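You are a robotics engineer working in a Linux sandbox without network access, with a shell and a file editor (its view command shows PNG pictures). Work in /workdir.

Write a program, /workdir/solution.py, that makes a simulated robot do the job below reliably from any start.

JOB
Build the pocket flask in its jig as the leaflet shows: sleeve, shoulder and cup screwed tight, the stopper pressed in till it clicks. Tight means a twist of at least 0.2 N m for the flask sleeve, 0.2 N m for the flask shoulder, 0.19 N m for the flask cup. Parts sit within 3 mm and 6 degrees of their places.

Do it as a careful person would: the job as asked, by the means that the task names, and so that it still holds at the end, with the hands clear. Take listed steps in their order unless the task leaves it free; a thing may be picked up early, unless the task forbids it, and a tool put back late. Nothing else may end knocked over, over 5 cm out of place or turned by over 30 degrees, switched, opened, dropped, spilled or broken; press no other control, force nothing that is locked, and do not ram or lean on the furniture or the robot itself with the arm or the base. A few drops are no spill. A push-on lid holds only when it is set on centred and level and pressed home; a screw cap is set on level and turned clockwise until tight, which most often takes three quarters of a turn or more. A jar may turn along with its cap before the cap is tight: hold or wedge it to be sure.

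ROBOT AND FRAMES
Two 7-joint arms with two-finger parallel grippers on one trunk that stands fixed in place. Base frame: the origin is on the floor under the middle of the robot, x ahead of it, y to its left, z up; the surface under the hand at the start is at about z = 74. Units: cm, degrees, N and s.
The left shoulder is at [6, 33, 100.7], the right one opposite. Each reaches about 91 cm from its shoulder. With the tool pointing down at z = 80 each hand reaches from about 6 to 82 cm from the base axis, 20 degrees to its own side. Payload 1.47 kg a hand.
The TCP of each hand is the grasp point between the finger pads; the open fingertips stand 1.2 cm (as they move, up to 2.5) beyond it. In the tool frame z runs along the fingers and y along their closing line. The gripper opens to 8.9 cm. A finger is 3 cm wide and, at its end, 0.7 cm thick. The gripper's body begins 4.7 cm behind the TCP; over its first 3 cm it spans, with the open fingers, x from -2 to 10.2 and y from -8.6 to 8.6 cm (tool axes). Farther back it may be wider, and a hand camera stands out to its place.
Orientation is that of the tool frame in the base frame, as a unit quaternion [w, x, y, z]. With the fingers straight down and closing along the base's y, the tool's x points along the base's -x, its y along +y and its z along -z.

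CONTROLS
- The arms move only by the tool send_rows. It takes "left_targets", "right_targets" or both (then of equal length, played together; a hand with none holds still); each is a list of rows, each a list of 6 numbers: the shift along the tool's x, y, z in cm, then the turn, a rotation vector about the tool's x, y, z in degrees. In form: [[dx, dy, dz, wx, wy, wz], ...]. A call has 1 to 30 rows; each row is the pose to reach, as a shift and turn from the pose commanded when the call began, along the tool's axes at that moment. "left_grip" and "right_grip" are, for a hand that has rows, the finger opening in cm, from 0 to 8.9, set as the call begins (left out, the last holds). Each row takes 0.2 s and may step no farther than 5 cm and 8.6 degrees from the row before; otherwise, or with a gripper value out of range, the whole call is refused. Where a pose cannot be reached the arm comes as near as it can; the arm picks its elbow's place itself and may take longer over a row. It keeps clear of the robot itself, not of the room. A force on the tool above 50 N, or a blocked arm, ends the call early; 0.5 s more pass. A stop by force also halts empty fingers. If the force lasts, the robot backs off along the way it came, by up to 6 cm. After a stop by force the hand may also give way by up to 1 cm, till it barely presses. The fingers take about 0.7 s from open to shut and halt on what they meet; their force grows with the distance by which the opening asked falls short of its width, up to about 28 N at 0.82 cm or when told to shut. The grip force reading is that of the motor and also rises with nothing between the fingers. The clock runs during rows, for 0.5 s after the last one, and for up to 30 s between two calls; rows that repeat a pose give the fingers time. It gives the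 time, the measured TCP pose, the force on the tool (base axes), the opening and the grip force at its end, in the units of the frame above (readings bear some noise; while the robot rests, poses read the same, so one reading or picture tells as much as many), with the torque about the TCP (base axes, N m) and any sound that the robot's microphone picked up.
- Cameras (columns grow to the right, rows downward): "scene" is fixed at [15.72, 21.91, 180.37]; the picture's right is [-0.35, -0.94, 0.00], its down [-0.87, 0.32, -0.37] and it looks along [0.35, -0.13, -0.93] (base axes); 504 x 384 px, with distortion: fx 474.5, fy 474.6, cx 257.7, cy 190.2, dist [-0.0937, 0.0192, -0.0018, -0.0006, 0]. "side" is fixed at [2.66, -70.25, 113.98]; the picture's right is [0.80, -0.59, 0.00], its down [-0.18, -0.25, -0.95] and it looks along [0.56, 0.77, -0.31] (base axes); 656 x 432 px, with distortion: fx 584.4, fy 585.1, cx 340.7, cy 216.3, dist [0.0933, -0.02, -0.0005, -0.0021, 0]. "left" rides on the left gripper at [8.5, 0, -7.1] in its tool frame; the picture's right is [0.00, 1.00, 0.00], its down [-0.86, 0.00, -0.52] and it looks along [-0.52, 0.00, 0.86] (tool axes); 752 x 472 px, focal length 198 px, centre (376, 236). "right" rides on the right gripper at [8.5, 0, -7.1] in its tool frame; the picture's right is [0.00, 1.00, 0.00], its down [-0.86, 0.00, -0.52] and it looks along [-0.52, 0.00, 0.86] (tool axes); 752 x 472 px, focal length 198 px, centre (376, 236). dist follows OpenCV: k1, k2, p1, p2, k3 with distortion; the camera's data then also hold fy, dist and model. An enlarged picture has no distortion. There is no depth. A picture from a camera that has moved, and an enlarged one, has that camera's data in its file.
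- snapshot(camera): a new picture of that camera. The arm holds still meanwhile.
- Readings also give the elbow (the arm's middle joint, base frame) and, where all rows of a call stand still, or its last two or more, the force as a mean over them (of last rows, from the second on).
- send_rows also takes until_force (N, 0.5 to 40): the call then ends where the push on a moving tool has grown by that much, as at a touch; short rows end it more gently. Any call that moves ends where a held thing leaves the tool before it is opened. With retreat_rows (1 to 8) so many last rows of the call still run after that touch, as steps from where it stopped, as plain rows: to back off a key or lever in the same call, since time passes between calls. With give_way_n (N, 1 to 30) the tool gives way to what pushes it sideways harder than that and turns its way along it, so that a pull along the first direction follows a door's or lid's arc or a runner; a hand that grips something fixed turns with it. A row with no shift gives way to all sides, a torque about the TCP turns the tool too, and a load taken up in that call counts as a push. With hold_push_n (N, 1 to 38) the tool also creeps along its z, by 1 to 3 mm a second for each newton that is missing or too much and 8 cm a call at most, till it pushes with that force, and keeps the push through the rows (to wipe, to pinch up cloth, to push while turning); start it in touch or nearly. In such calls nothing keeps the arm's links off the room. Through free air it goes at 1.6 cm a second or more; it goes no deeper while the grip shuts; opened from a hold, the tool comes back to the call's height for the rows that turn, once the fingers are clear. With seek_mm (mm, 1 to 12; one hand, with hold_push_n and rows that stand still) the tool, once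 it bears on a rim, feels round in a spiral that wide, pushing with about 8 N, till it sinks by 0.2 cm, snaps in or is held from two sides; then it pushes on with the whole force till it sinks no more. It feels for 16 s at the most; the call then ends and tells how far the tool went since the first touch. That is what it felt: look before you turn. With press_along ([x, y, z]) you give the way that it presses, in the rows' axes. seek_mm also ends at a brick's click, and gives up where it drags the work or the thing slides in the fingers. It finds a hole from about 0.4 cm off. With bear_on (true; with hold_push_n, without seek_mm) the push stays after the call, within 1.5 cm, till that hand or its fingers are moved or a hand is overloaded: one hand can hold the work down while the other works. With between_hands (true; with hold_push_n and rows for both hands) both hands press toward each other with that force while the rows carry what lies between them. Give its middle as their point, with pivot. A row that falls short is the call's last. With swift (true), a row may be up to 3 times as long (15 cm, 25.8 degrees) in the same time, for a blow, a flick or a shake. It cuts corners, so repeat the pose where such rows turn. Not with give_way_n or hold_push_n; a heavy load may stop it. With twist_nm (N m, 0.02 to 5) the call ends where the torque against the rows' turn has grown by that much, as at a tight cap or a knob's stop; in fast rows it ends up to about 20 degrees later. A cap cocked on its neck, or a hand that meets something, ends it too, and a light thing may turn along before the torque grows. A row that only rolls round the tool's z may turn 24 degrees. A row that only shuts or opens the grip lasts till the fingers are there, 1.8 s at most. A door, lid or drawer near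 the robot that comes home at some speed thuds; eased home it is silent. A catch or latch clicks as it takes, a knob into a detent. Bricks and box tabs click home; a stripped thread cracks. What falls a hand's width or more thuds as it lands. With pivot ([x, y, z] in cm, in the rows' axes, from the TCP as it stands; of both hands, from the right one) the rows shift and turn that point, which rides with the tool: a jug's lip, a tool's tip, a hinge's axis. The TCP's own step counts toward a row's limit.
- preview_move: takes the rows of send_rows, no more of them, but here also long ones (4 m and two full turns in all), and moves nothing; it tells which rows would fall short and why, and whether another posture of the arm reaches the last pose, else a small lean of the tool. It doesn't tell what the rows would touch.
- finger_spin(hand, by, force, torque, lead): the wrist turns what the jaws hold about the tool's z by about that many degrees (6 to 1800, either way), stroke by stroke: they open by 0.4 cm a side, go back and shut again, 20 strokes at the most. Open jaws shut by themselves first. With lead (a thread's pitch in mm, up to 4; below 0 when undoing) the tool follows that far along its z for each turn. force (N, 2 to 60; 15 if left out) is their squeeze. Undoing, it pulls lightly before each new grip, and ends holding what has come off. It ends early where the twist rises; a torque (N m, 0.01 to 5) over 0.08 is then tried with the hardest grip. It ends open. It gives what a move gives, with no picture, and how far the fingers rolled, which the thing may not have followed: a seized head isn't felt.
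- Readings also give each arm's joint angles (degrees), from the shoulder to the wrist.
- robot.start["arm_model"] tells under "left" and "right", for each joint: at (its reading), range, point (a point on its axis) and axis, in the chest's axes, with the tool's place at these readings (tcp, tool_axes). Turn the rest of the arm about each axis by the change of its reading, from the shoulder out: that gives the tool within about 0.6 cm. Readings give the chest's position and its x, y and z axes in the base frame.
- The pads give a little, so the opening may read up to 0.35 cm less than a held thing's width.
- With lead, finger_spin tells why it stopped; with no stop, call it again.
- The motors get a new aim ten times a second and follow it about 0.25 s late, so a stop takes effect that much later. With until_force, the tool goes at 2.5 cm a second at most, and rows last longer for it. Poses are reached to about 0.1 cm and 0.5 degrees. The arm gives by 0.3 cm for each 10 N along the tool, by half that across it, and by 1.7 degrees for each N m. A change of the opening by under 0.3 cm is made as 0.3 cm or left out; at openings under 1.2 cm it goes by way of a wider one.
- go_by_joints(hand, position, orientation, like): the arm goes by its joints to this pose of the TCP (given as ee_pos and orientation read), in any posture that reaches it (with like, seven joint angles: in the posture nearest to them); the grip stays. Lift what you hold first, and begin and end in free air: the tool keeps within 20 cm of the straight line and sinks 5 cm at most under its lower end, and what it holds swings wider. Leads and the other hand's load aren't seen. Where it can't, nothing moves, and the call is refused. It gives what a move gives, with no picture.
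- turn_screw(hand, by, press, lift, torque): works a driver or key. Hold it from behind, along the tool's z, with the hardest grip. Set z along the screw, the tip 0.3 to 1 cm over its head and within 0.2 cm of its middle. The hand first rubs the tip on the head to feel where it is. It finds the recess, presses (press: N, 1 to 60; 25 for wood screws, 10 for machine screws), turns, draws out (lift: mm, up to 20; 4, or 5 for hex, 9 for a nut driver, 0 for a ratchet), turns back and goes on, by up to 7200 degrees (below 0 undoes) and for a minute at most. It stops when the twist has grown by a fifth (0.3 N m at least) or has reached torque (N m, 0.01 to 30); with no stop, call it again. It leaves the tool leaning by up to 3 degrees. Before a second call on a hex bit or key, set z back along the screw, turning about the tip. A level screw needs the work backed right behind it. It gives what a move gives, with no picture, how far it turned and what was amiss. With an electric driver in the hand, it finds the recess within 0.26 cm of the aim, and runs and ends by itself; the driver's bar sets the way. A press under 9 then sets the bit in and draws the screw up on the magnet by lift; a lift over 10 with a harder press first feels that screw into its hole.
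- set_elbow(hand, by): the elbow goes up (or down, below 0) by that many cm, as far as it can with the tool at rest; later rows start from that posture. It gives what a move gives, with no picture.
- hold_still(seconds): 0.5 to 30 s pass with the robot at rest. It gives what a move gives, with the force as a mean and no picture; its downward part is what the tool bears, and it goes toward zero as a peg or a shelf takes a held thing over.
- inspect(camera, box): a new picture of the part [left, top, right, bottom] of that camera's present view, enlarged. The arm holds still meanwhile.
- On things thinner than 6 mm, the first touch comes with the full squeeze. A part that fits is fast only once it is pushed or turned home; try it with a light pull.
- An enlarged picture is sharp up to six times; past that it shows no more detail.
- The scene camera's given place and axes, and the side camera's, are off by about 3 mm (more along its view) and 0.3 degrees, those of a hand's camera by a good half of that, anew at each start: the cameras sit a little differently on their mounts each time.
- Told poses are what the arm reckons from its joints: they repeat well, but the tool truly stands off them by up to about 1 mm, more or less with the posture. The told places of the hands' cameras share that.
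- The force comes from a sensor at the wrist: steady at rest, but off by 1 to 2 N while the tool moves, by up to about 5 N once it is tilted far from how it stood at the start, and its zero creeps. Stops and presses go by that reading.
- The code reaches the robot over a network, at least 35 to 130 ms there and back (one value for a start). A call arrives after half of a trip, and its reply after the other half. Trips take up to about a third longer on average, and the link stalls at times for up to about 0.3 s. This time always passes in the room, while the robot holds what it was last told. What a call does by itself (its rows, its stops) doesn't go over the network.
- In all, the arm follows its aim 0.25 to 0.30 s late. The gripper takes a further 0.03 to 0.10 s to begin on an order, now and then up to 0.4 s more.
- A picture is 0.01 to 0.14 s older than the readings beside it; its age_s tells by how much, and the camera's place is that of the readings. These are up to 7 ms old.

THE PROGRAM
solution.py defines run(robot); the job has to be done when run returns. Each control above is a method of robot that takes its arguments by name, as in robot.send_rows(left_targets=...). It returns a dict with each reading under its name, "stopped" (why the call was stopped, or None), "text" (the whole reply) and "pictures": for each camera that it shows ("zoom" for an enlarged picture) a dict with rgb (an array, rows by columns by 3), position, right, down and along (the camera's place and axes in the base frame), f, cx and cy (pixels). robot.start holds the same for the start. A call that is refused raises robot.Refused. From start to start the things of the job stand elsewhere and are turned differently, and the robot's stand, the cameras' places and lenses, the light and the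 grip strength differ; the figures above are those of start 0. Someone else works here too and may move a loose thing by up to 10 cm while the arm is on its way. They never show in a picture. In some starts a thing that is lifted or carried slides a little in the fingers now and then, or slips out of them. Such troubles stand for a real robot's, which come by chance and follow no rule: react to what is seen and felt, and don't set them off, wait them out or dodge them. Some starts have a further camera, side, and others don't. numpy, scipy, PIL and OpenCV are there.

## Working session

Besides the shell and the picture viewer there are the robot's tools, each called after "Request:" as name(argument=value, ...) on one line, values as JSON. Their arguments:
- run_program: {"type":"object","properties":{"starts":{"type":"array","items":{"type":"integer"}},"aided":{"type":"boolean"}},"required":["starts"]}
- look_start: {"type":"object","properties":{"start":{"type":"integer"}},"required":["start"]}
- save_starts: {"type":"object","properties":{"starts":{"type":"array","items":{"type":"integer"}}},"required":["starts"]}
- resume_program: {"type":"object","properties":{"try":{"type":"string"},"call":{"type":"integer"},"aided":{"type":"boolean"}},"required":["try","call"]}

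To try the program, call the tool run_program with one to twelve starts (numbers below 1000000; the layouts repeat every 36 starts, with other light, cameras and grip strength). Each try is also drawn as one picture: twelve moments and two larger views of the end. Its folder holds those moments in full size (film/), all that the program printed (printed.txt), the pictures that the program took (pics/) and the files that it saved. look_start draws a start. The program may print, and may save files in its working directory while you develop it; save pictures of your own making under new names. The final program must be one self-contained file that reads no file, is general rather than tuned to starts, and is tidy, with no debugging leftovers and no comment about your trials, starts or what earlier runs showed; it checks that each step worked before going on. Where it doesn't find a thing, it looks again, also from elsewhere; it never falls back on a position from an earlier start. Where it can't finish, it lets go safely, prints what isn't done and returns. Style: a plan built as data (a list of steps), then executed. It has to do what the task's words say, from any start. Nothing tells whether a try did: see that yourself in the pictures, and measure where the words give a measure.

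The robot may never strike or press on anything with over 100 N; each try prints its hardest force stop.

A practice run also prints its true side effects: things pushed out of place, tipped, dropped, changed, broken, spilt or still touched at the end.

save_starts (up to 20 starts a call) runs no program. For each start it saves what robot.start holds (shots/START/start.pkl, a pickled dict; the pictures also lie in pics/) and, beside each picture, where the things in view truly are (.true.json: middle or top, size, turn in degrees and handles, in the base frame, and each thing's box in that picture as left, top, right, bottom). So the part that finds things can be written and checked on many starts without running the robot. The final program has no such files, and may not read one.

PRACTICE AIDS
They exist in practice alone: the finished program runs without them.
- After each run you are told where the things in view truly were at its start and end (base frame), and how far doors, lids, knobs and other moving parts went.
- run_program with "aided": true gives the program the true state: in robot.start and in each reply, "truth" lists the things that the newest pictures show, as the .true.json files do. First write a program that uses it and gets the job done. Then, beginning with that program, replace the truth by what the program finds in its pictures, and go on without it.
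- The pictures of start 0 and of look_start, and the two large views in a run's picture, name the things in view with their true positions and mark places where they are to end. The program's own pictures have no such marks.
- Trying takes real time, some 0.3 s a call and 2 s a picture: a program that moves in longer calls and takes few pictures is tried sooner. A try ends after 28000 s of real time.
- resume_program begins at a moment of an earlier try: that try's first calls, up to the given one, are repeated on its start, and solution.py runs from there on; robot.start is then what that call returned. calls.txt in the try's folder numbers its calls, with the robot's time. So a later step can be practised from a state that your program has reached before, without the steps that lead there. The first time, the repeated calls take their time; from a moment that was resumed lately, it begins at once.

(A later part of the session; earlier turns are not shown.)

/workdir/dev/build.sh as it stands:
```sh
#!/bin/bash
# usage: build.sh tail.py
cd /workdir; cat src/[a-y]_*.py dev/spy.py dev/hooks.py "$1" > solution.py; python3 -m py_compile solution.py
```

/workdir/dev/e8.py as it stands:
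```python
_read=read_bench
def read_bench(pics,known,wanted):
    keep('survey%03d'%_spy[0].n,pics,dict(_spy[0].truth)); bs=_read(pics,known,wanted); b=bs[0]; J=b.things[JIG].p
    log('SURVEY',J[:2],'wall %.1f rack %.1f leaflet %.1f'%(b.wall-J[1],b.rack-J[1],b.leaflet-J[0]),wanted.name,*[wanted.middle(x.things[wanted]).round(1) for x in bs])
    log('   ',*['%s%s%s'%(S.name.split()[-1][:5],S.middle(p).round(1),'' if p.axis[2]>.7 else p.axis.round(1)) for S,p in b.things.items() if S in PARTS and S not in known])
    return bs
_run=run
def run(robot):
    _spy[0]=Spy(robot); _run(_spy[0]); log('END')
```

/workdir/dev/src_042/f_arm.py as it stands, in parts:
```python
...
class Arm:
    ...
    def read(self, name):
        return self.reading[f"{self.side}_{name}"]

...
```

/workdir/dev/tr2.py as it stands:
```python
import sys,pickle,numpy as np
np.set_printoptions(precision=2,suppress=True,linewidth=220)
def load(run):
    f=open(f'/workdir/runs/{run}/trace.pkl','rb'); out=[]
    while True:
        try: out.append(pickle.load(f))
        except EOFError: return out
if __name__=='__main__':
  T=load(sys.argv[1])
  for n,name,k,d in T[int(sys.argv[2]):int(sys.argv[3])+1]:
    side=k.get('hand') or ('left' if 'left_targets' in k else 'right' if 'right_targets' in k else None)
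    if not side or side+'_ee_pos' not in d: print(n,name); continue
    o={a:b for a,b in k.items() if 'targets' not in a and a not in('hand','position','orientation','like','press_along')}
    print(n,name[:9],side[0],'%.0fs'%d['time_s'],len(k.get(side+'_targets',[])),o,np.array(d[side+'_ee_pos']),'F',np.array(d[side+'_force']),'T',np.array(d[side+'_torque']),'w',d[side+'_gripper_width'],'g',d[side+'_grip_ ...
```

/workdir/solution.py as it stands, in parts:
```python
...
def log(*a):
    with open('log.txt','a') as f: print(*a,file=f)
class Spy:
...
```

```bash
cd /workdir; ls runs/047_start13 | head -30; cat dev/hooks.py; cat dev/sk.py; for d in runs/047*; do echo == $d; grep -hE "spacer|seal" $d/log.txt $d/printed.txt 2>/dev/null| cut -c1-170 | head -22; done
```

```text
calls.txt
film
film.png
k001_038_glass_liner_sight_loose.pkl
k002_047_jig_calibrate.pkl
k003_050_jig_calibrate.pkl
k004_055_jig_calibrate.pkl
k005_058_jig_calibrate.pkl
k006_061_flask_cup_sight_loose.pkl
k007_068_flask_cup_sight_held.pkl
k008_085_flask_cup_sight_held.pkl
k009_085_flask_cup_sight_held.pkl
k010_103_flask_cup_sight_held.pkl
k011_103_flask_cup_sight_held.pkl
k012_115_neck_seal_sight_loose.pkl
k013_121_neck_seal_sight_held.pkl
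k014_144_neck_seal_sight_held.pkl
k015_144_neck_seal_sight_held.pkl
k016_158_spacer_ring_sight_loose.pkl
k017_164_spacer_ring_sight_held.pkl
log.txt
pics
printed.txt
solution.py
survey034.pkl
trace.pkl
from PIL import Image
_refine=refine; _kept=[0]; _spy=[None]
def refine(pictures,shape,pose,slides,pivots=(),others=(),reach=0.14):
    f=_refine(pictures,shape,pose,slides,pivots,others,reach)
    import sys; who=sys._getframe(1).f_code.co_name
    if _spy[0] is not None and who!='_quiet' and not who.startswith(('find','<','survey','verify','closely')):
        pic=pictures[0]; _kept[0]+=1; nm='k%03d_%03d_%s_%s'%(_kept[0],_spy[0].n,shape.name.replace(' ','_').replace("'",''),who)
        log('    fit',nm,'moved',f.pose.p-pose.p,'tilt %.1f yaw %.1f match %.2f'%(angle_between(f.pose.axis,pose.axis),heading(f.pose.R[:,0]),f.match))
        N=[(a.name,b.p,b.R) for a,b in [(shape,f.pose)]+list(others)]
        pickle.dump((pic.rgb if not getattr(pic,'_saved',None) else pic._saved,{k:(v if k!='tool' else (v.p,v.R)) for k,v in pic.__dict__.items() if k not in('rgb','_slopes')},N),open(nm+'.pkl','wb'))
        if not getattr(pic,'_saved',None): pic._saved=nm+'.pkl'
    return f
def _note(s,*a): log(' [%d %.0fs]'%(s.robot.n,max(x.reading['time_s'] for x in s.arms)),*a)
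Builder.note=_note
def _peek(s,step,tag):
    if not s.robot.truth: return
    S=step.part; c=s.jig([0,0,step.seat+S.height/2]); rad=max(4,S.height/2+2)
    sc=s.robot.start['pictures'].get('side')
    if sc is None: s.robot.snapshot(camera='scene')
    else:
        d=c-sc['position']; z=d@sc['along']; x=d@sc['right']/z; y=d@sc['down']/z; r2=x*x+y*y; k=1+sc['dist'][0]*r2+sc['dist'][1]*r2*r2
        u=sc['cx']+sc['f']*x*k; v=sc['cy']+sc['f']*y*k; hh=max(36,sc['f']*rad/z); W,H=sc['rgb'].shape[1::-1]; hw=hh*W/H
        u=np.clip(u,hw,W-hw); v=np.clip(v,hh,H-hh)
        z=s.robot.inspect(camera='side',box=[int(u-hw),int(v-hh),int(u+hw),int(v+hh)])['pictures']['zoom']
        Image.fromarray(z['rgb']).save('side_%03d_%s_%s.png'%(s.robot.n,S.name.split()[-1],tag))
    t=s.robot.truth[S.name if S is not LINER else 'slim glass liner']
    s.note('TRUTH',tag,S.name,t['centre'],t['yaw'],'tilt',t['tilt'],t['foot_top_z'])
Builder.peek=_peek
def tpose(S,t):
    c=np.array(t['centre'])
    if S is RING: return Pose(np.r_[c[:2]+[0,1.05],75.95],turn(t['yaw']*Z))
    if t['tilt']>45:
        R=turn((t['yaw']+90*(S is LINER))*Z)@turn(90*Y); return Pose(np.r_[c[:2],74+S.radius]-R[:,2]*S.height/2,R)
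    return Pose(np.r_[c[:2],t['foot_top_z'][0]],turn((t['yaw']+30*(S is FOOT))*Z))
def true_bench(T,J=None):
    T['glass liner']=T['slim glass liner']
    if J is None: J=np.r_[np.array(T['carrying ring']['centre'][:2])+[-6.05,24.6],74]
    th={JIG:Pose(J),STAND:Pose(J+[5,16.3,0])}
    for st in PLAN: th[st.part]=tpose(st.part,T[st.part.name])
    m=np.ones(CELLS.shape[:2],np.uint8); d=CELLS-J
    for x0,x1,y0,y1 in((-5.7,5.7,-5.7,5.7),(1,9,12.3,20.3),(2,10,-30,-12),(21,60,-10,32)): m[(d[...,0]>x0)&(d[...,0]<x1)&(d[...,1]>y0)&(d[...,1]<y1)]=0
    f=(ndimage.distance_transform_edt(m)*CELL).astype(np.float32)
    return Bench(th,J[1]+54,J[1]-49,J[0]+21,J[0]-24,f)
def keep(name,pics,extra=None):
    pickle.dump(([{k:(v if k!='tool' else (v.p,v.R)) for k,v in p.__dict__.items() if k!='_slopes'} for p in pics],extra),open(name+'.pkl','wb'))
import sys
from lib import *
def lk(f):
    p,items=loadkeep(f)
    if isinstance(p.rgb,str): p.rgb=pickle.load(open(os.path.join(os.path.dirname(f),p.rgb),'rb'))[0]
    return p,items
if __name__=='__main__':
    ims=[]
    for pat in sys.argv[1:]:
        for f in sorted(glob.glob('/workdir/runs/'+pat)):
            p,items=lk(f); im=draw(p,items[:1]); cv2.putText(im,f.split('/')[-2][4:]+' '+f.split('/')[-1][:-4],(4,16),0,.55,(255,255,0),1); ims.append(im)
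    mont(ims,cols=2)
== runs/047_start13
    ring[36.8 13.8 74.6] seal[ 34.  -11.8  74.4] sleev[50.6 30.6 76.9][0.9 0.3 0. ] beake[ 42.  -32.8  75.3] cup[64.2  2.4 76. ] cushi[59.6 13.2 75.1] liner[64.8 -7.4 80.
 [110 309s] way neck seal right [ 30.759 -42.    140.    140.   ] [35.82  -2.232 78.012]
    fit k012_115_neck_seal_sight_loose moved [-0.065  0.065  0.   ] tilt 0.0 yaw 0.0 match 0.97
 [115 337s] loose neck seal [ 33.935 -11.935  74.45 ] [0. 0. 1.] 0.97
    fit k013_121_neck_seal_sight_held moved [ 0.052 -0.06  -0.006] tilt 0.0 yaw 82.4 match 0.92
 [127 358s] T neck seal laid [37.2, -0.7, 75.8] tilt 90 yaw -130.0
 [132 380s] loose neck seal [37.074 -0.711 75.85 ] [-0.761  0.649  0.   ] 0.96
 [132 380s] way neck seal right [  4.391  55.    319.541  70.   ] [ 61.496 -37.96   74.   ]
 [136 403s] loose neck seal [37.141 -0.667 75.85 ] [-0.756  0.654  0.   ] 0.95
    fit k014_144_neck_seal_sight_held moved [-0.058 -0.092  0.035] tilt 0.0 yaw -110.0 match 0.59
    fit k015_144_neck_seal_sight_held moved [-0.087 -0.14   0.002] tilt 15.0 yaw -110.1 match 0.64
 [153 458s] loose neck seal [ 61.508 -37.949  74.45 ] [0. 0. 1.] 0.91
 [154 458s] T neck seal righted [61.5, -38.0, 74.4] tilt 0 yaw 23.0
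 [154 458s] way spacer ring left [  12.879  -42.     220.    -100.   ] [45.594 20.595 78.753]
    fit k016_158_spacer_ring_sight_loose moved [0.066 0.034 0.   ] tilt 0.0 yaw 0.0 match 0.87
 [158 482s] loose spacer ring [36.766 13.634 74.6  ] [0. 0. 1.] 0.87
    fit k017_164_spacer_ring_sight_held moved [ 0.023  0.038 -0.072] tilt 0.0 yaw -32.7 match 0.81
 [169 503s] T spacer ring laid [45.2, 16.6, 74.6] tilt 180 yaw -148.0
 [173 515s] loose spacer ring [45.914 24.5   77.022] [-0.28   0.834  0.475] 0.48
 [177 531s] loose spacer ring [44.372 19.921 76.717] [ 0.227 -0.72  -0.656] 0.34
 [177 531s] TROUBLE spacer ring the spacer ring does not show where it was looked for
 [178 531s] T spacer ring after trouble [45.2, 16.6, 74.6] tilt 180 yaw -148.0
== runs/047_start20
    ring[75.  13.8 74.6] seal[60.2  9.  74.4] beake[ 45.4 -23.2  75.3] sleev[42.4 25.2 76.9][-0.6  0.8  0. ] liner[43.8 -4.8 80.2] cushi[ 65.2 -10.4  75.1] ring[ 67.6 -24
    ring[75.  13.8 74.6] seal[60.2  9.2 74.4] beake[ 45.4 -23.2  75.3] sleev[42.4 25.4 76.9][-0.6  0.8  0. ] cushi[ 65.4 -10.2  75.1] liner[43.8 -4.8 80.2] ring[ 67.6 -24
 [100 300s] way neck seal left [ 31.155 -42.     50.    -60.   ] [53.311 31.358 78.012]
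    fit k008_104_neck_seal_sight_loose moved [-0.001 -0.038  0.   ] tilt 0.0 yaw 0.0 match 0.97
 [104 324s] loose neck seal [60.199  9.062 74.45 ] [0. 0. 1.] 0.97
    fit k009_112_neck_seal_sight_held moved [ 0.061 -0.155  0.418] tilt 0.0 yaw -173.4 match 0.53
    fit k010_112_neck_seal_sight_held moved [ 0.175 -0.248  0.561] tilt 0.6 yaw 178.8 match 0.66
 [118 355s] T neck seal laid [54.2, 28.8, 74.4] tilt 180 yaw -9.0
 [122 368s] loose neck seal [54.033 30.774 75.589] [ 0.205 -0.932 -0.298] 0.36
 [126 382s] loose neck seal [53.59  29.921 75.777] [-0.685  0.685  0.247] 0.54
 [126 382s] TROUBLE neck seal the neck seal does not show where it was looked for
 [127 382s] T neck seal after trouble [54.2, 28.8, 74.4] tilt 180 yaw -9.0
SURVEY [61.522 -1.008] wall 53.8 rack -49.2 leaflet 19.3 spacer ring [75.  13.8 74.6] [79.6 -5.4 76.6] [79.4  2.8 76.6] [ 90.8 -12.2  76.6] [79.6  8.8 76.6]
    ring[75.  13.8 74.6] beake[ 45.4 -23.2  75.3] sleev[42.4 25.4 76.9][-0.6  0.8  0. ] cushi[ 65.2 -10.2  75.1] seal[54.2 29.  74.4] liner[43.8 -4.8 80.2] ring[ 67.6 -24
 [163 475s] loose spacer ring [74.919 13.759 74.6  ] [0. 0. 1.] 0.9
 [163 475s] way spacer ring left [  13.784  -42.      30.    -100.   ] [63.62  33.547 78.753]
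    fit k012_166_spacer_ring_sight_loose moved [-0.046 -0.047  0.   ] tilt 0.0 yaw 56.8 match 0.72
 [166 484s] loose spacer ring [74.873 13.713 74.6  ] [0. 0. 1.] 0.72
    fit k013_175_spacer_ring_sight_held moved [ 0.009  0.095 -0.098] tilt 0.0 yaw 24.4 match 0.79
 [180 514s] T spacer ring laid [62.5, 29.4, 74.6] tilt 180 yaw -158.0
 [184 526s] loose spacer ring [63.667 32.573 76.777] [-0.244  0.936  0.255] 0.38
 [188 541s] loose spacer ring [61.569 32.502 76.828] [-0.798  0.538  0.272] 0.36
== runs/047_start3
    ring[64.2  9.2 74.6] seal[ 36.6 -18.2  74.4] liner[59.  26.4 80.2] cushi[38.2 37.2 75.1] beake[ 39.2 -10.4  75.3] sleev[43.8 28.6 76.9][-1.   0.2  0. ] cup[ 48.8 -14.
    ring[64.2  9.  74.6] seal[ 36.8 -18.4  74.4] liner[59.2 26.4 80.2] cushi[38.4 37.2 75.1] beake[ 39.2 -10.6  75.3] sleev[44.  28.6 76.9][-1.   0.2  0. ] sprin[ 45.8 -3
SURVEY [51.456 -0.997] wall 53.8 rack -48.8 leaflet 20.7 neck seal [ 36.8 -18.4  74.4] [ 60.4 -48.2  75.8] [70.6 -8.6 75.8] [71.   3.4 75.8] [71.2  8.2 75.8]
    ring[64.2  9.  74.6] seal[ 36.8 -18.4  74.4] liner[59.2 26.4 80.2] cushi[38.4 37.2 75.1] beake[ 39.4 -10.4  75.3] sleev[44.  28.6 76.9][-1.   0.2  0. ] sprin[ 45.8 -3
 [209 590s] loose neck seal [ 36.73  -18.319  74.45 ] [0. 0. 1.] 0.91
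 [209 590s] way neck seal right [ 30.963 -42.    170.    120.   ] [ 45.667 -17.363  78.012]
    fit k015_212_neck_seal_sight_loose moved [-0.086  0.008  0.   ] tilt 0.0 yaw 45.0 match 0.95
 [212 602s] loose neck seal [ 36.844 -18.21   74.45 ] [0. 0. 1.] 0.95
    fit k016_218_neck_seal_sight_held moved [ 0.045 -0.055  0.035] tilt 0.0 yaw 49.9 match 0.92
 [224 625s] T neck seal laid [44.4, -17.7, 75.8] tilt 90 yaw -147.0
 [226 630s] loose neck seal [ 44.379 -17.709  75.85 ] [-0.553  0.833  0.   ] 0.81
 [226 630s] way neck seal right [  4.634 -62.    123.543 123.689] [ 41.557 -21.149  74.752]
 [228 640s] loose neck seal [ 44.414 -17.685  75.85 ] [-0.549  0.836  0.   ] 0.92
    fit k017_234_neck_seal_sight_held moved [ 0.062 -0.063  0.031] tilt 0.0 yaw 123.3 match 0.67
    fit k018_234_neck_seal_sight_held moved [ 0.157 -0.216  0.058] tilt 2.1 yaw 123.3 match 0.88
 [242 669s] loose neck seal [ 41.575 -21.308  74.45 ] [0. 0. 1.] 0.86
 [243 669s] T neck seal righted [41.6, -21.3, 74.4] tilt 0 yaw -132.0
 [243 669s] way spacer ring left [  12.963  -42.     270.    -100.   ] [37.554 11.558 78.753]
    fit k019_248_spacer_ring_sight_loose moved [-0.016 -0.031  0.   ] tilt 0.0 yaw 0.0 match 0.87
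 [248 699s] loose spacer ring [64.284  9.069 74.6  ] [0. 0. 1.] 0.87
    fit k020_255_spacer_ring_sight_held moved [ 0.012  0.048 -0.011] tilt 0.0 yaw -9.9 match 0.75
 [260 723s] T spacer ring laid [37.1, 6.9, 74.6] tilt 180 yaw -2.0
== runs/047_start9
    ring[58.4 40.4 74.6] seal[43.8 -1.  74.4] liner[54.6 29.4 80.2] beake[52.4 -7.8 75.3] cushi[72.4  9.  75.1] sleev[42.8 31.4 76.9][0. 1. 0.] cup[39.4  9.4 76. ] shoul[
 [108 312s] way neck seal right [ 30.791 -42.    320.     80.   ] [ 52.429 -16.498  78.012]
    fit k011_112_neck_seal_sight_loose moved [-0.01   0.035  0.   ] tilt 0.0 yaw 0.0 match 1.00
 [112 338s] loose neck seal [43.79  -0.965 74.45 ] [0. 0. 1.] 1.0
    fit k012_120_neck_seal_sight_held moved [-0.02  -0.153 -0.064] tilt 0.0 yaw -158.0 match 0.97
 [126 368s] T neck seal laid [53.0, -13.5, 74.4] tilt 180 yaw 43.0
 [129 374s] loose neck seal [ 52.697 -14.588  75.695] [-0.205 -0.963  0.174] 0.57
 [129 374s] way neck seal right [ 4.292 55.    77.959 80.   ] [ 62.502 -38.081  74.   ]
 [131 383s] loose neck seal [ 53.033 -13.57   74.45 ] [-0.  0. -1.] 0.99
 [131 383s] TROUBLE neck seal it lies otherwise than it seemed to
 [132 383s] T neck seal after trouble [53.0, -13.5, 74.4] tilt 180 yaw 43.0
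SURVEY [56.502  3.919] wall 53.9 rack -49.1 leaflet 21.7 spacer ring [58.2 40.4 74.6] [76.8 -4.2 76.6] [76.6  9.2 76.6] [76.8  2.  76.6] [ 76.6 -12.6  76.6]
    ring[58.2 40.4 74.6] liner[54.6 29.4 80.2] beake[52.6 -7.8 75.3] cushi[72.4  9.  75.1] sleev[42.8 31.4 76.9][0. 1. 0.] seal[ 53.  -13.6  74.4] cup[40.6  8.  76. ] sho
 [171 488s] loose spacer ring [58.334 40.211 74.6  ] [0. 0. 1.] 0.85
 [171 488s] way spacer ring left [  11.525  -42.     150.    -100.   ] [70.6   40.474 78.753]
    fit k014_174_spacer_ring_sight_loose moved [-0.055  0.037  0.   ] tilt 0.0 yaw -176.8 match 0.87
 [174 504s] loose spacer ring [58.279 40.248 74.6  ] [0. 0. 1.] 0.87
    fit k015_183_spacer_ring_sight_held moved [ 0.024  0.058 -0.041] tilt 0.0 yaw 17.2 match 0.79
 [188 533s] T spacer ring laid [70.0, 36.6, 74.6] tilt 180 yaw -140.0
 [192 548s] loose spacer ring [70.797 39.791 76.318] [-0.238  0.933  0.269] 0.2
 [196 564s] loose spacer ring [71.059 40.199 76.26 ] [-0.128 -0.911  0.392] 0.26
 [196 564s] TROUBLE spacer ring the spacer ring does not show where it was looked for
```

```bash
cd /workdir; for d in runs/047*; do echo == $d; tail -2 $d/calls.txt | cut -c1-100; grep -E " T " $d/log.txt | cut -c1-130; done; dev/build.sh dev/e8.py; cat dev/res2.py
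```

```text
== runs/047_start13
179 542.1 s send_rows
180 543.6 s send_rows
 [73 200s] T flask cup laid [65.8, 30.0, 76.8] tilt 90 yaw 170.0
 [90 248s] T flask cup endwise, meant [67.5 20.  76.7] [66.5, 20.2, 76.8] tilt 90 yaw 167.0
 [110 309s] T flask cup righted [55.6, 42.0, 76.0] tilt 0 yaw 71.0
 [127 358s] T neck seal laid [37.2, -0.7, 75.8] tilt 90 yaw -130.0
 [154 458s] T neck seal righted [61.5, -38.0, 74.4] tilt 0 yaw 23.0
 [169 503s] T spacer ring laid [45.2, 16.6, 74.6] tilt 180 yaw -148.0
 [178 531s] T spacer ring after trouble [45.2, 16.6, 74.6] tilt 180 yaw -148.0
== runs/047_start20
190 551.8 s send_rows
191 553.4 s send_rows
 [59 186s] T flask cup after trouble [53.5, -33.3, 76.0] tilt 0 yaw 42.0
 [118 355s] T neck seal laid [54.2, 28.8, 74.4] tilt 180 yaw -9.0
 [127 382s] T neck seal after trouble [54.2, 28.8, 74.4] tilt 180 yaw -9.0
 [180 514s] T spacer ring laid [62.5, 29.4, 74.6] tilt 180 yaw -158.0
 [189 541s] T spacer ring after trouble [62.5, 29.4, 74.6] tilt 180 yaw -158.0
== runs/047_start3
269 753.2 s snapshot
270 759.8 s send_rows
 [70 202s] T flask cup laid [63.9, -39.0, 76.8] tilt 90 yaw -10.0
 [86 246s] T flask cup endwise, meant [ 67.5 -27.   76.7] [68.6, -27.3, 76.8] tilt 90 yaw -10.0
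 [92 263s] T flask cup after trouble [68.6, -27.3, 76.8] tilt 90 yaw -10.0
 [147 407s] T flask foot laid [35.2, 5.2, 76.9] tilt 90 yaw 150.0
 [164 458s] T flask foot endwise, meant [45.5 17.  76.9] [45.7, 16.7, 76.9] tilt 90 yaw 143.0
 [172 486s] T flask foot after trouble [45.7, 16.7, 76.9] tilt 90 yaw 143.0
 [224 625s] T neck seal laid [44.4, -17.7, 75.8] tilt 90 yaw -147.0
 [243 669s] T neck seal righted [41.6, -21.3, 74.4] tilt 0 yaw -132.0
 [260 723s] T spacer ring laid [37.1, 6.9, 74.6] tilt 180 yaw -2.0
 [269 750s] T spacer ring after trouble [37.1, 6.9, 74.6] tilt 180 yaw -2.0
== runs/047_start9
198 575.1 s send_rows
199 577.3 s send_rows
 [70 203s] T flask cup laid [48.5, -29.6, 76.8] tilt 90 yaw -13.0
 [86 243s] T flask cup endwise, meant [ 50.5 -30.1  76.7] [52.7, -30.6, 76.8] tilt 90 yaw 169.0
 [108 312s] T flask cup righted [40.5, 7.9, 76.0] tilt 0 yaw 144.0
 [126 368s] T neck seal laid [53.0, -13.5, 74.4] tilt 180 yaw 43.0
 [132 383s] T neck seal after trouble [53.0, -13.5, 74.4] tilt 180 yaw 43.0
 [188 533s] T spacer ring laid [70.0, 36.6, 74.6] tilt 180 yaw -140.0
 [197 564s] T spacer ring after trouble [70.0, 36.6, 74.6] tilt 180 yaw -140.0
# usage: res2.py RUN CALL -> preamble that lets a resumed program build a Builder as it was
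import sys,glob,pickle,numpy as np
from tr2 import load
run,call=sys.argv[1],int(sys.argv[2]); T=load(run)
truth={}
for n,name,k,d in T[:call+1]:
    for t in d.get('truth') or []: truth[t['name']]={a:t[a] for a in('centre','yaw','tilt','foot_top_z')}
fs=sorted(glob.glob(f'/workdir/runs/{run}/k*jig_calibrate.pkl'))[:4]; cal={}
for side,pair in(('right',fs[:2]),('left',fs[2:])):
    A=[];b=[]
    for f in pair:
        _,pic,N=pickle.load(open(f,'rb')); A.append(np.c_[[1,0,0],[0,1,0],-pic['tool'][1]]); b.append(N[0][1]-[0,0,74]); R=N[0][2]
    x=np.linalg.lstsq(np.vstack(A),np.concatenate(b),rcond=None)[0]; cal[side]=x.round(4).tolist()
print('ARM_MODEL=%r\nTRUTH=%r\nCAL=%r'%(T[0][3]['arm_model'],truth,cal))
print('''
def resumed(robot,built):
    r=_spy[0]=Spy(robot); r.start=dict(robot.start); r.start['arm_model']=ARM_MODEL; r.start.setdefault('pictures',{})
    s=Builder(r); J=np.r_[CAL['left'][:2],74]; s.bench=true_bench(dict(TRUTH),J); s.trusted=True; s.surveys=1
    s.arms[0].outermost=s.bench.wall-13.5
    for a in s.arms: a.axis=np.r_[CAL[a.side][:2],74]; a.mount=CAMERA_AT+CAL[a.side][2:]
    for st in PLAN[:built]: s.bench.things[st.part]=Pose(J+st.seat*Z); s.built.append(st.part)
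    return s
def tru(s,name,tag=''):
    s.robot.snapshot(camera='scene'); t=s.robot.truth[name]; s.note('T',tag,(np.array(t['centre'])-s.jig.p).round(1),'tilt',t['tilt']); return t
''')
```

```bash
cd /workdir; python3 - <<'P' > /tmp/tail.py
import sys; sys.path.insert(0,'/workdir/dev')
from tr2 import load
T=load('047_start9')
print(open('/workdir/dev/e8.py').read())
print('ARM_MODEL=%r'%T[0][3]['arm_model'])
print('''
def run(robot):
    r=_spy[0]=Spy(robot); r.start=dict(robot.start); r.start['arm_model']=ARM_MODEL; r.start.setdefault('pictures',{})
    _run(r); log('END')
''')
P
cp /tmp/tail.py dev/e17.py; dev/build.sh /tmp/tail.py; tail -c 400 solution.py; cat src/f_arm.py | sed -n 1,120p
```

```text
 -0.2779], [-0.5006, 0.8657, 0.0], [0.0002, 0.0001, -1.0]], 'slides': [False, False, False, False, False, False, False], 'tcp': [45.09, -10.45, 2.91], 'tool_axes': [[-1.0, 0.0002, -0.0002], [0.0002, 1.0, 0.0001], [0.0002, 0.0001, -1.0]]}}

def run(robot):
    r=_spy[0]=Spy(robot); r.start=dict(robot.start); r.start['arm_model']=ARM_MODEL; r.start.setdefault('pictures',{})
    _run(r); log('END')

# ---------------------------------------------------------------- the arms

UPPER_ARM, FOREARM, WRIST_OFFSET, TOOL_LENGTH = 29.77, 35.12, 7.6, 24.7
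STRETCH = 64.3              # the wrist's farthest distance from the shoulder
ELBOW_UP = [0, -15, 0, 120, 0, 75, -90]     # a posture of the joints that is far from all their stops


class Chain:
    """An arm's joints, to foresee where its elbow goes."""

    def __init__(self, model, chest):
        self.at, self.range = np.array(model["at"]), np.array(model["range"])
        self.points, self.axes = np.array(model["point"]) + chest, unit(np.array(model["axis"]))
        self.tool = Pose(np.array(model["tcp"]) + chest, Rotation.from_matrix(np.transpose(model["tool_axes"])).as_matrix())

    def forward(self, joints):
        """The tool's pose, the joints' places and the Jacobian, in which a radian counts as 20 cm."""
        link, points, axes = Pose(np.zeros(3)), [], []
        for point, axis, angle in zip(self.points, self.axes, joints - self.at):
            points.append(link(point))
            axes.append(link.R @ axis)
            link = link @ Pose(np.zeros(3)).turned(axis * angle, point)
        tool, points, axes = link @ self.tool, np.array(points), np.array(axes)
        return tool, points, np.c_[np.cross(axes, tool.p - points), 20 * axes].T

    def track(self, joints, pose):
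        """The joints after they have followed the tool to a pose nearby with the least motion."""
        for _ in range(20):
            tool, _, jacobian = self.forward(joints)
            miss = np.r_[pose.p - tool.p, 20 * cv2.Rodrigues(pose.R @ tool.R.T)[0].ravel()]
            if np.linalg.norm(miss) < 0.02:
                break
            step = np.degrees(jacobian.T @ np.linalg.solve(jacobian @ jacobian.T + np.eye(6), miss))
            joints = joints + step / max(1, np.abs(step).max() / 6)
        return joints

    def swings(self, joints):
        """Other postures for the same tool pose, with the elbow swung to either side."""
        tool, _, jacobian = self.forward(joints)
        for sign in (1, -1):
            swung, way = joints, sign * np.linalg.svd(jacobian)[2][-1]
            for _ in range(7):
                swung = self.track(swung + 14 * way, tool)
                free = np.linalg.svd(self.forward(swung)[2])[2][-1]
                way = free * np.sign(free @ way)
                yield swung


class Arm:
    def __init__(self, robot, side):
        self.robot, self.side = robot, side
        self.sign = 1 if side == "left" else -1
        self.chain = Chain(robot.start["arm_model"][side], robot.start["chest position"])
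        self.shoulder = self.chain.points[0]
        self.outermost = abs(self.shoulder[1]) + 2 if side == "left" else np.inf    # for elbow and wrist
        self.mount, self.axis = CAMERA_AT, None     # the camera in the tool frame; the jig as this arm finds it
        self.reading, self.heard = robot.start, ""
        self.aim = self.pose        # the pose last commanded, from which rows are counted

    def read(self, name):
        return self.reading[f"{self.side}_{name}"]

    @property
    def pose(self):
        w, x, y, z = self.read("orientation")
        return Pose(np.array(self.read("ee_pos")), Rotation.from_quat([x, y, z, w]).as_matrix())

    @property
    def opening(self):
        return self.read("gripper_width")

    @property
    def force(self):
        return np.array(self.reading.get(self.side + "_mean force", self.read("force")))

    @property
    def stance(self):
        """The commanded pose, with its yaw counted as the last joint stands."""
        yaw = heading(self.aim.R[:, 1]) - 90
        tilt = np.degrees(np.arctan2(self.aim.R[2, 0], -self.aim.R[2, 2]))
        middle = heading(self.aim.p - self.shoulder) + 180 + self.sign * self.read("joint angles")[6]
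        return Stance(self.aim.p, middle + wrap(yaw - middle), tilt)

    def unwound(self, stance):
        """The same stance with the yaw that the last joint reaches without passing its stop."""
        middle = heading(stance.p - self.shoulder) + 180
        return Stance(stance.p, middle + wrap(stance.yaw - middle), stance.tilt)

    def posture(self, pose):
        """With the elbow up: the wrist as seen from the shoulder, and the way of the forearm."""
        knuckle = forearm = pose.p - TOOL_LENGTH * pose.axis - self.shoulder
        for _ in range(3):
            wrist = knuckle - WRIST_OFFSET * unit(forearm - (forearm @ pose.axis) * pose.axis)
            length, way = np.linalg.norm(wrist), unit(wrist)
            cosine = (FOREARM ** 2 + length ** 2 - UPPER_ARM ** 2) / (2 * FOREARM * length)
            bend = np.arccos(np.clip(cosine, -1, 1)) + np.radians(12.4)
            forearm = way * np.cos(bend) - unit(Z - way[2] * way) * np.sin(bend)
        return wrist, forearm

    def strain(self, stance):
        """How near the arm comes to a limit of its joints: 0 at ease, 1 or more where it cannot stand so."""
        wrist, forearm = self.posture(stance.pose)
        local = stance.pose.R.T @ forearm
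        level_twist = wrap(stance.yaw - heading(stance.p - self.shoulder) - 180)
        twist = level_twist + wrap(heading(local) - level_twist)
        length = np.linalg.norm(wrist)
        return max(0, 1 + (length - STRETCH) / 2.5, 1 + (23 - length) / 5,
                   1 + (max(abs(twist), abs(level_twist)) - 160) / 30, 1 + (abs(twist - level_twist) - 75) / 30,
                   1 + (20 - angle_between(local, Z)) / 15,
                   1 + (self.sign * (wrist + self.shoulder)[1] - self.outermost - 1.5) / 4)

    def drawn_in(self, stance, limit):
        """The stance, brought toward the shoulder if the wrist would be farther away than the limit."""
        wrist, _ = self.posture(stance.pose)
        excess = np.hypot(*wrist[:2]) - np.sqrt(max(limit ** 2 - wrist[2] ** 2, 0))
        return stance.shifted(-max(excess, 0) * unit(wrist * [1, 1, 0]))

    def ask(self, control, **arguments):
        try:
            reply = getattr(self.robot, control)(**arguments)
```

Request:
resume_program(try="047_start9", call=199, aided=true)

```text
start 9: the program ran to its end; ended at 2066 s after 615 calls; force stops 0; side effects: none; picture: runs/048_start9/film.png
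truly, at the start (base frame, cm): flask foot middle [50.1, 14.9, 75.6], turned 10.0 degrees; foot spring middle [38.2, -3.2, 74.8], turned 94.0 degrees; liner cushion middle [72.6, 9.0, 75.1], turned -88.0 degrees; slim glass liner middle [54.6, 29.3, 80.2], turned 107.0 degrees; spacer ring middle [58.3, 40.3, 74.6], turned 16.0 degrees; neck seal middle [43.8, -1.0, 74.4], turned -179.0 degrees; carrying ring middle [62.5, -20.6, 76.3], turned -90.0 degrees; inner beaker middle [52.6, -7.7, 75.3], turned -97.0 degrees; flask sleeve middle [42.7, 31.2, 76.9], turned 88.0 degrees; flask shoulder middle [64.3, -4.1, 76.0], turned 73.0 degrees; flask stopper middle [45.1, -12.2, 75.3], turned -94.0 degrees; flask cup middle [39.5, 9.4, 76.0], turned 125.0 degrees
truly, at the end (base frame, cm): flask foot middle [56.5, 4.0, 76.8], turned 30.0 degrees; foot spring middle [56.5, 4.0, 77.6], turned 100.0 degrees; liner cushion middle [56.5, 4.0, 79.1], turned -91.0 degrees; slim glass liner middle [56.6, 4.0, 85.1], turned 108.0 degrees; spacer ring middle [56.5, 4.0, 89.3], turned -49.0 degrees; neck seal middle [56.6, 3.7, 91.8], turned 45.0 degrees; carrying ring middle [62.5, -20.6, 76.3], turned -90.0 degrees; inner beaker middle [52.6, -7.7, 75.3], turned -97.0 degrees; flask sleeve middle [56.5, 4.0, 84.1], turned 111.0 degrees; flask shoulder middle [64.3, -4.1, 76.0], turned 73.0 degrees; flask stopper middle [45.1, -12.2, 75.3], turned -94.0 degrees; flask cup middle [40.5, 7.9, 76.0], turned 144.0 degrees; temperature probe middle [45.7, -46.4, 74.7], turned 0.0 degrees; test flask middle [64.5, -50.0, 83.9], turned -90.0 degrees; temperature probe middle [53.7, -46.4, 74.7], turned 0.0 degrees; temperature probe middle [49.7, -47.6, 74.7], turned 0.0 degrees
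flask foot: done
foot spring: done
liner cushion: done
glass liner: done
spacer ring: the spacer ring does not show where it was looked for
spacer ring: done
flask sleeve: done
neck seal: it does not show on the jig
neck seal: it cannot be stood up
neck seal: the neck seal does not show where it was looked for
neck seal: the neck seal does not show where it was looked for
neck seal: the neck seal does not show where it was looked for
neck seal: it cannot be stood up
neck seal: it cannot be stood up
neck seal: the neck seal does not show where it was looked for
neck seal: it cannot be stood up
neck seal: it cannot be stood up
Not done: neck seal, flask shoulder, carrying ring, flask stopper, inner beaker, flask cup
```

Request:
resume_program(try="047_start3", call=270, aided=true)

```text
start 3: the program ran to its end; ended at 2702 s after 676 calls; force stops 0; side effects: none; picture: runs/049_start3/film.png
truly, at the start (base frame, cm): flask foot middle [40.0, 16.2, 75.6], turned 71.0 degrees; foot spring middle [45.6, -36.6, 74.8], turned 47.0 degrees; liner cushion middle [38.1, 37.3, 75.1], turned 91.0 degrees; slim glass liner middle [59.2, 26.4, 80.2], turned -76.0 degrees; spacer ring middle [64.3, 9.0, 74.6], turned -17.0 degrees; neck seal middle [36.8, -18.3, 74.4], turned -48.0 degrees; carrying ring middle [57.5, -25.6, 76.3], turned -90.0 degrees; inner beaker middle [39.4, -10.4, 75.3], turned 53.0 degrees; flask sleeve middle [44.1, 28.5, 76.9], turned -7.0 degrees; flask shoulder middle [34.7, -27.7, 76.0], turned -88.0 degrees; flask stopper middle [46.5, -25.5, 75.3], turned -134.0 degrees; flask cup middle [48.8, -14.8, 76.0], turned 105.0 degrees; test flask middle [59.5, -55.0, 83.9], turned -90.0 degrees; temperature probe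 middle [48.7, -51.4, 74.7], turned 0.0 degrees; leaflet middle [82.1, 8.3, 87.3], turned -92.0 degrees; temperature probe middle [40.7, -51.4, 74.7], turned 0.0 degrees
truly, at the end (base frame, cm): flask foot middle [51.5, -1.0, 76.8], turned 88.0 degrees; foot spring middle [51.5, -1.0, 77.6], turned 38.0 degrees; liner cushion middle [51.5, -1.0, 79.1], turned 87.0 degrees; slim glass liner middle [51.5, -1.0, 85.1], turned -78.0 degrees; spacer ring middle [51.5, -1.0, 89.3], turned -33.0 degrees; neck seal middle [51.6, -1.1, 91.2], turned -131.0 degrees; carrying ring middle [51.5, -2.1, 92.1], turned -88.0 degrees; inner beaker middle [51.4, -1.0, 94.7], turned 53.0 degrees; flask sleeve middle [51.5, -1.0, 84.1], turned 68.0 degrees; flask shoulder middle [51.5, -1.0, 92.0], turned 91.0 degrees; flask stopper middle [51.5, -1.0, 94.1], turned -135.0 degrees; flask cup middle [51.5, -1.0, 94.5], turned 59.0 degrees; test flask middle [59.5, -55.0, 83.9], turned -90.0 degrees; temperature probe middle [48.7, -51.4, 74.7], turned 0.0 degrees; temperature probe middle [40.7, -51.4, 74.7], turned 0.0 degrees; temperature probe middle [44.7, -52.6, 74.7], turned 0.0 degrees
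flask foot: it lies otherwise than it seemed to
flask foot: the flask foot does not show where it was looked for
flask foot: it lies otherwise than it seemed to
flask foot: it lies otherwise than it seemed to
flask foot: it lies otherwise than it seemed to
flask foot: done
foot spring: done
liner cushion: done
glass liner: done
spacer ring: the spacer ring does not show where it was looked for
spacer ring: done
flask sleeve: done
neck seal: it sits askew
neck seal: done
flask shoulder: done
carrying ring: done
flask stopper: done
inner beaker: done
flask cup: the flask cup does not show where it was looked for
flask cup: done
The flask is built.
```

```bash
cd /workdir; grep -vE "^    fit" runs/048_start9/log.txt | grep -n "" | sed -n '/TRUTH after flask sleeve/,$p' | cut -c1-200 | head -70
```

```text
56: [231 1144s] TRUTH after flask sleeve [56.5, 4.0, 84.1] 111.0 tilt 0 [77.4, 90.8]
57: [231 1144s] way neck seal right [ 0.574  0.    90.    90.   ] [56.508  3.944 90.75 ]
58: [235 1166s] loose neck seal [ 53.058 -13.563  74.45 ] [0. 0. 1.] 0.64
59: [238 1170s] grip 2.36 3.5 [-0.22 -0.93  2.94]
60: [245 1181s] hover [ 0.014  0.018 -0.071]
61: [249 1186s] check [ 0.048 -0.286  0.649] 0.8 0.0 0.64
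62: [254 1204s] check [ 0.07  -0.202  0.611] 2.6 -0.0 0.66
63: [256 1212s] check [ 0.06  -0.278  0.505] 21.3 1.0 0.68
64: [257 1212s] TRUTH after neck seal [56.6, 3.7, 91.8] 45.0 tilt 180 [91.4, 92.3]
65: [257 1212s] TROUBLE neck seal it does not show on the jig
66: [260 1222s] check [ 0.048 -0.211  0.607] 2.1 -0.0 0.61
67: [262 1230s] check [ 0.046 -0.299  0.515] 22.0 0.9 0.66
68:SURVEY [56.508  3.944] wall 53.9 rack -49.1 leaflet 21.7 neck seal [ 76.4 -13.   75.8] [76.8 -4.  75.8] [77.   4.4 75.8] [77.2 11.  75.8] [76.6  0.4 75.8]
69:    beake[52.6 -7.8 75.3] cup[40.6  8.  76. ] shoul[64.2 -4.2 76. ] ring[ 62.6 -19.6  76.2] stopp[ 45.  -12.4  75.3] seal[ 76.4 -13.   75.8][1. 0. 0.]
70: [298 1311s] loose neck seal [ 77.416 -12.109  75.998] [-0.786  0.012 -0.618] 0.78
71: [298 1311s] TROUBLE neck seal it cannot be stood up
72:SURVEY [56.508  3.944] wall 53.9 rack -49.1 leaflet 21.7 neck seal [76.6 -3.8 75.8] [ 76.6 -13.2  75.8] [76.6 -7.8 75.8] [76.8  6.  75.8] [76.8  0.2 75.8]
73:    beake[52.6 -7.8 75.3] cup[40.6  7.8 76. ] shoul[64.2 -4.2 76. ] ring[ 62.6 -19.6  76.2] stopp[ 45.  -12.4  75.3] seal[76.6 -3.8 75.8][1. 0. 0.]
74: [335 1394s] loose neck seal [79.105 -5.412 76.92 ] [-0.98   0.015  0.199] 0.77
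75: [335 1394s] way neck seal right [   8.001  -62.     179.101 -178.885] [ 54.691 -32.052  74.752]
76: [338 1402s] loose neck seal [78.679 -5.251 74.64 ] [-0.96   0.016  0.281] 0.0
77: [338 1402s] TROUBLE neck seal the neck seal does not show where it was looked for
78:SURVEY [56.508  3.944] wall 53.9 rack -49.1 leaflet 21.7 neck seal [76.8 -3.8 75.8] [76.8  2.6 75.8] [ 76.6 -13.2  75.8] [76.8 -7.8 75.8] [77.2 11.  75.8]
79:    beake[52.6 -7.8 75.3] shoul[64.2 -4.2 76. ] cup[40.6  8.  76. ] ring[ 62.6 -19.6  76.2] stopp[ 45.  -12.4  75.3] seal[76.8 -3.8 75.8][1. 0. 0.]
80: [374 1483s] loose neck seal [78.883 -6.378 76.057] [-0.98   0.015  0.2  ] 0.69
81: [374 1483s] way neck seal right [  10.447  -62.     179.106 -178.885] [ 54.691 -32.052  74.752]
82: [377 1492s] loose neck seal [78.293 -4.714 73.373] [-0.958  0.019  0.286] 0.0
83: [377 1492s] TROUBLE neck seal the neck seal does not show where it was looked for
84:SURVEY [56.508  3.944] wall 53.9 rack -49.1 leaflet 21.7 neck seal [76.8 -4.6 75.8] [ 76.4 -13.2  75.8] [77.   3.6 75.8] [76.6 -0.4 75.8] [77.  10.6 75.8]
85:    beake[52.6 -7.8 75.3] cup[40.6  8.  76. ] shoul[64.2 -4.2 76. ] ring[ 62.6 -19.6  76.2] stopp[ 45.  -12.4  75.3] seal[76.8 -4.6 75.8][1. 0. 0.]
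86: [414 1576s] loose neck seal [78.993 -5.085 76.243] [-0.977  0.016  0.211] 0.68
87: [414 1576s] way neck seal right [  10.892  -62.     179.044 -178.885] [ 54.691 -32.052  74.752]
88: [417 1584s] loose neck seal [79.712 -5.56  78.062] [-0.956  0.015  0.293] 0.0
89: [417 1584s] TROUBLE neck seal the neck seal does not show where it was looked for
90:SURVEY [56.508  3.944] wall 53.9 rack -49.1 leaflet 21.7 neck seal [ 76.6 -13.6  75.8] [76.6 -3.6 75.8] [76.6 -7.6 75.8] [ 85.4 -19.6  75.8] [76.8  6.2 75.8]
91:    beake[52.6 -7.8 75.3] cup[40.6  7.8 76. ] shoul[64.2 -4.2 76. ] ring[ 62.6 -19.6  76.2] stopp[ 45.  -12.4  75.3] seal[ 76.6 -13.6  75.8][1. 0. 0.]
92: [455 1672s] loose neck seal [ 77.676 -11.44   75.691] [ 0.794 -0.013  0.608] 0.73
93: [455 1672s] TROUBLE neck seal it cannot be stood up
94:SURVEY [56.508  3.944] wall 53.9 rack -49.1 leaflet 21.9 neck seal [ 76.8 -13.4  75.8] [76.8 -3.8 75.8] [76.8  1.8 75.8] [76.8 -9.2 75.8] [77.   5.8 75.8]
95:    beake[52.6 -7.8 75.3] shoul[64.2 -4.2 76. ] cup[40.6  8.  76. ] ring[ 62.6 -19.6  76.2] stopp[ 45.  -12.4  75.3] seal[ 76.8 -13.4  75.8][1. 0. 0.]
96: [492 1758s] loose neck seal [ 77.353 -11.188  76.078] [-0.833  0.013 -0.553] 0.9
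97: [492 1758s] TROUBLE neck seal it cannot be stood up
98:SURVEY [56.508  3.944] wall 53.7 rack -49.1 leaflet 21.7 neck seal [76.8 -4.2 75.8] [ 76.4 -13.2  75.8] [77.   3.2 75.8] [ 64.2 -43.6  75.8] [77.2 11.  75.8]
99:    beake[52.6 -7.8 75.3] cup[40.6  8.  76. ] shoul[64.2 -4.2 76. ] ring[ 62.6 -19.6  76.2] stopp[ 45.  -12.4  75.3] seal[76.8 -4.2 75.8][1. 0. 0.]
100: [529 1843s] loose neck seal [79.071 -4.891 76.558] [-0.978  0.016  0.21 ] 0.71
101: [529 1843s] way neck seal right [   9.88   -62.     179.067 -178.885] [ 54.691 -32.052  74.752]
102: [532 1851s] loose neck seal [79.703 -4.563 78.019] [-0.956  0.015  0.293] 0.0
103: [532 1851s] TROUBLE neck seal the neck seal does not show where it was looked for
104:SURVEY [56.508  3.944] wall 53.9 rack -49.1 leaflet 21.7 neck seal [ 76.6 -12.8  75.8] [76.6 -3.6 75.8] [76.6 -7.6 75.8] [76.8  1.  75.8] [76.8  6.  75.8]
105:    beake[52.6 -7.8 75.3] cup[40.6  7.8 76. ] shoul[64.2 -4.2 76. ] ring[ 62.6 -19.6  76.2] stopp[ 45.  -12.4  75.3] seal[ 76.6 -12.8  75.8][1. 0. 0.]
106: [570 1939s] loose neck seal [ 77.508 -11.287  75.779] [-0.824  0.012 -0.566] 0.86
107: [570 1939s] TROUBLE neck seal it cannot be stood up
108:SURVEY [56.508  3.944] wall 53.9 rack -49.1 leaflet 21.7 neck seal [76.8 -3.8 75.8] [ 76.6 -13.4  75.8] [77.   5.8 75.8] [76.8  0.4 75.8] [76.8 -7.8 75.8]
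109:    beake[52.6 -7.8 75.3] cup[40.6  8.  76. ] shoul[64.2 -4.2 76. ] ring[ 62.6 -19.6  76.2] stopp[ 45.  -12.4  75.3] seal[76.8 -3.8 75.8][1. 0. 0.]
110: [605 2020s] loose neck seal [78.651 -4.916 74.651] [-0.98   0.017  0.2  ] 0.0
111: [610 2040s] loose neck seal [78.555 -4.738 76.049] [-0.986  0.015 -0.166] 0.49
112: [614 2059s] loose neck seal [ 77.705 -11.529  75.693] [ 0.793 -0.013  0.609] 0.73
113: [614 2059s] TROUBLE neck seal it cannot be stood up
114:END
```

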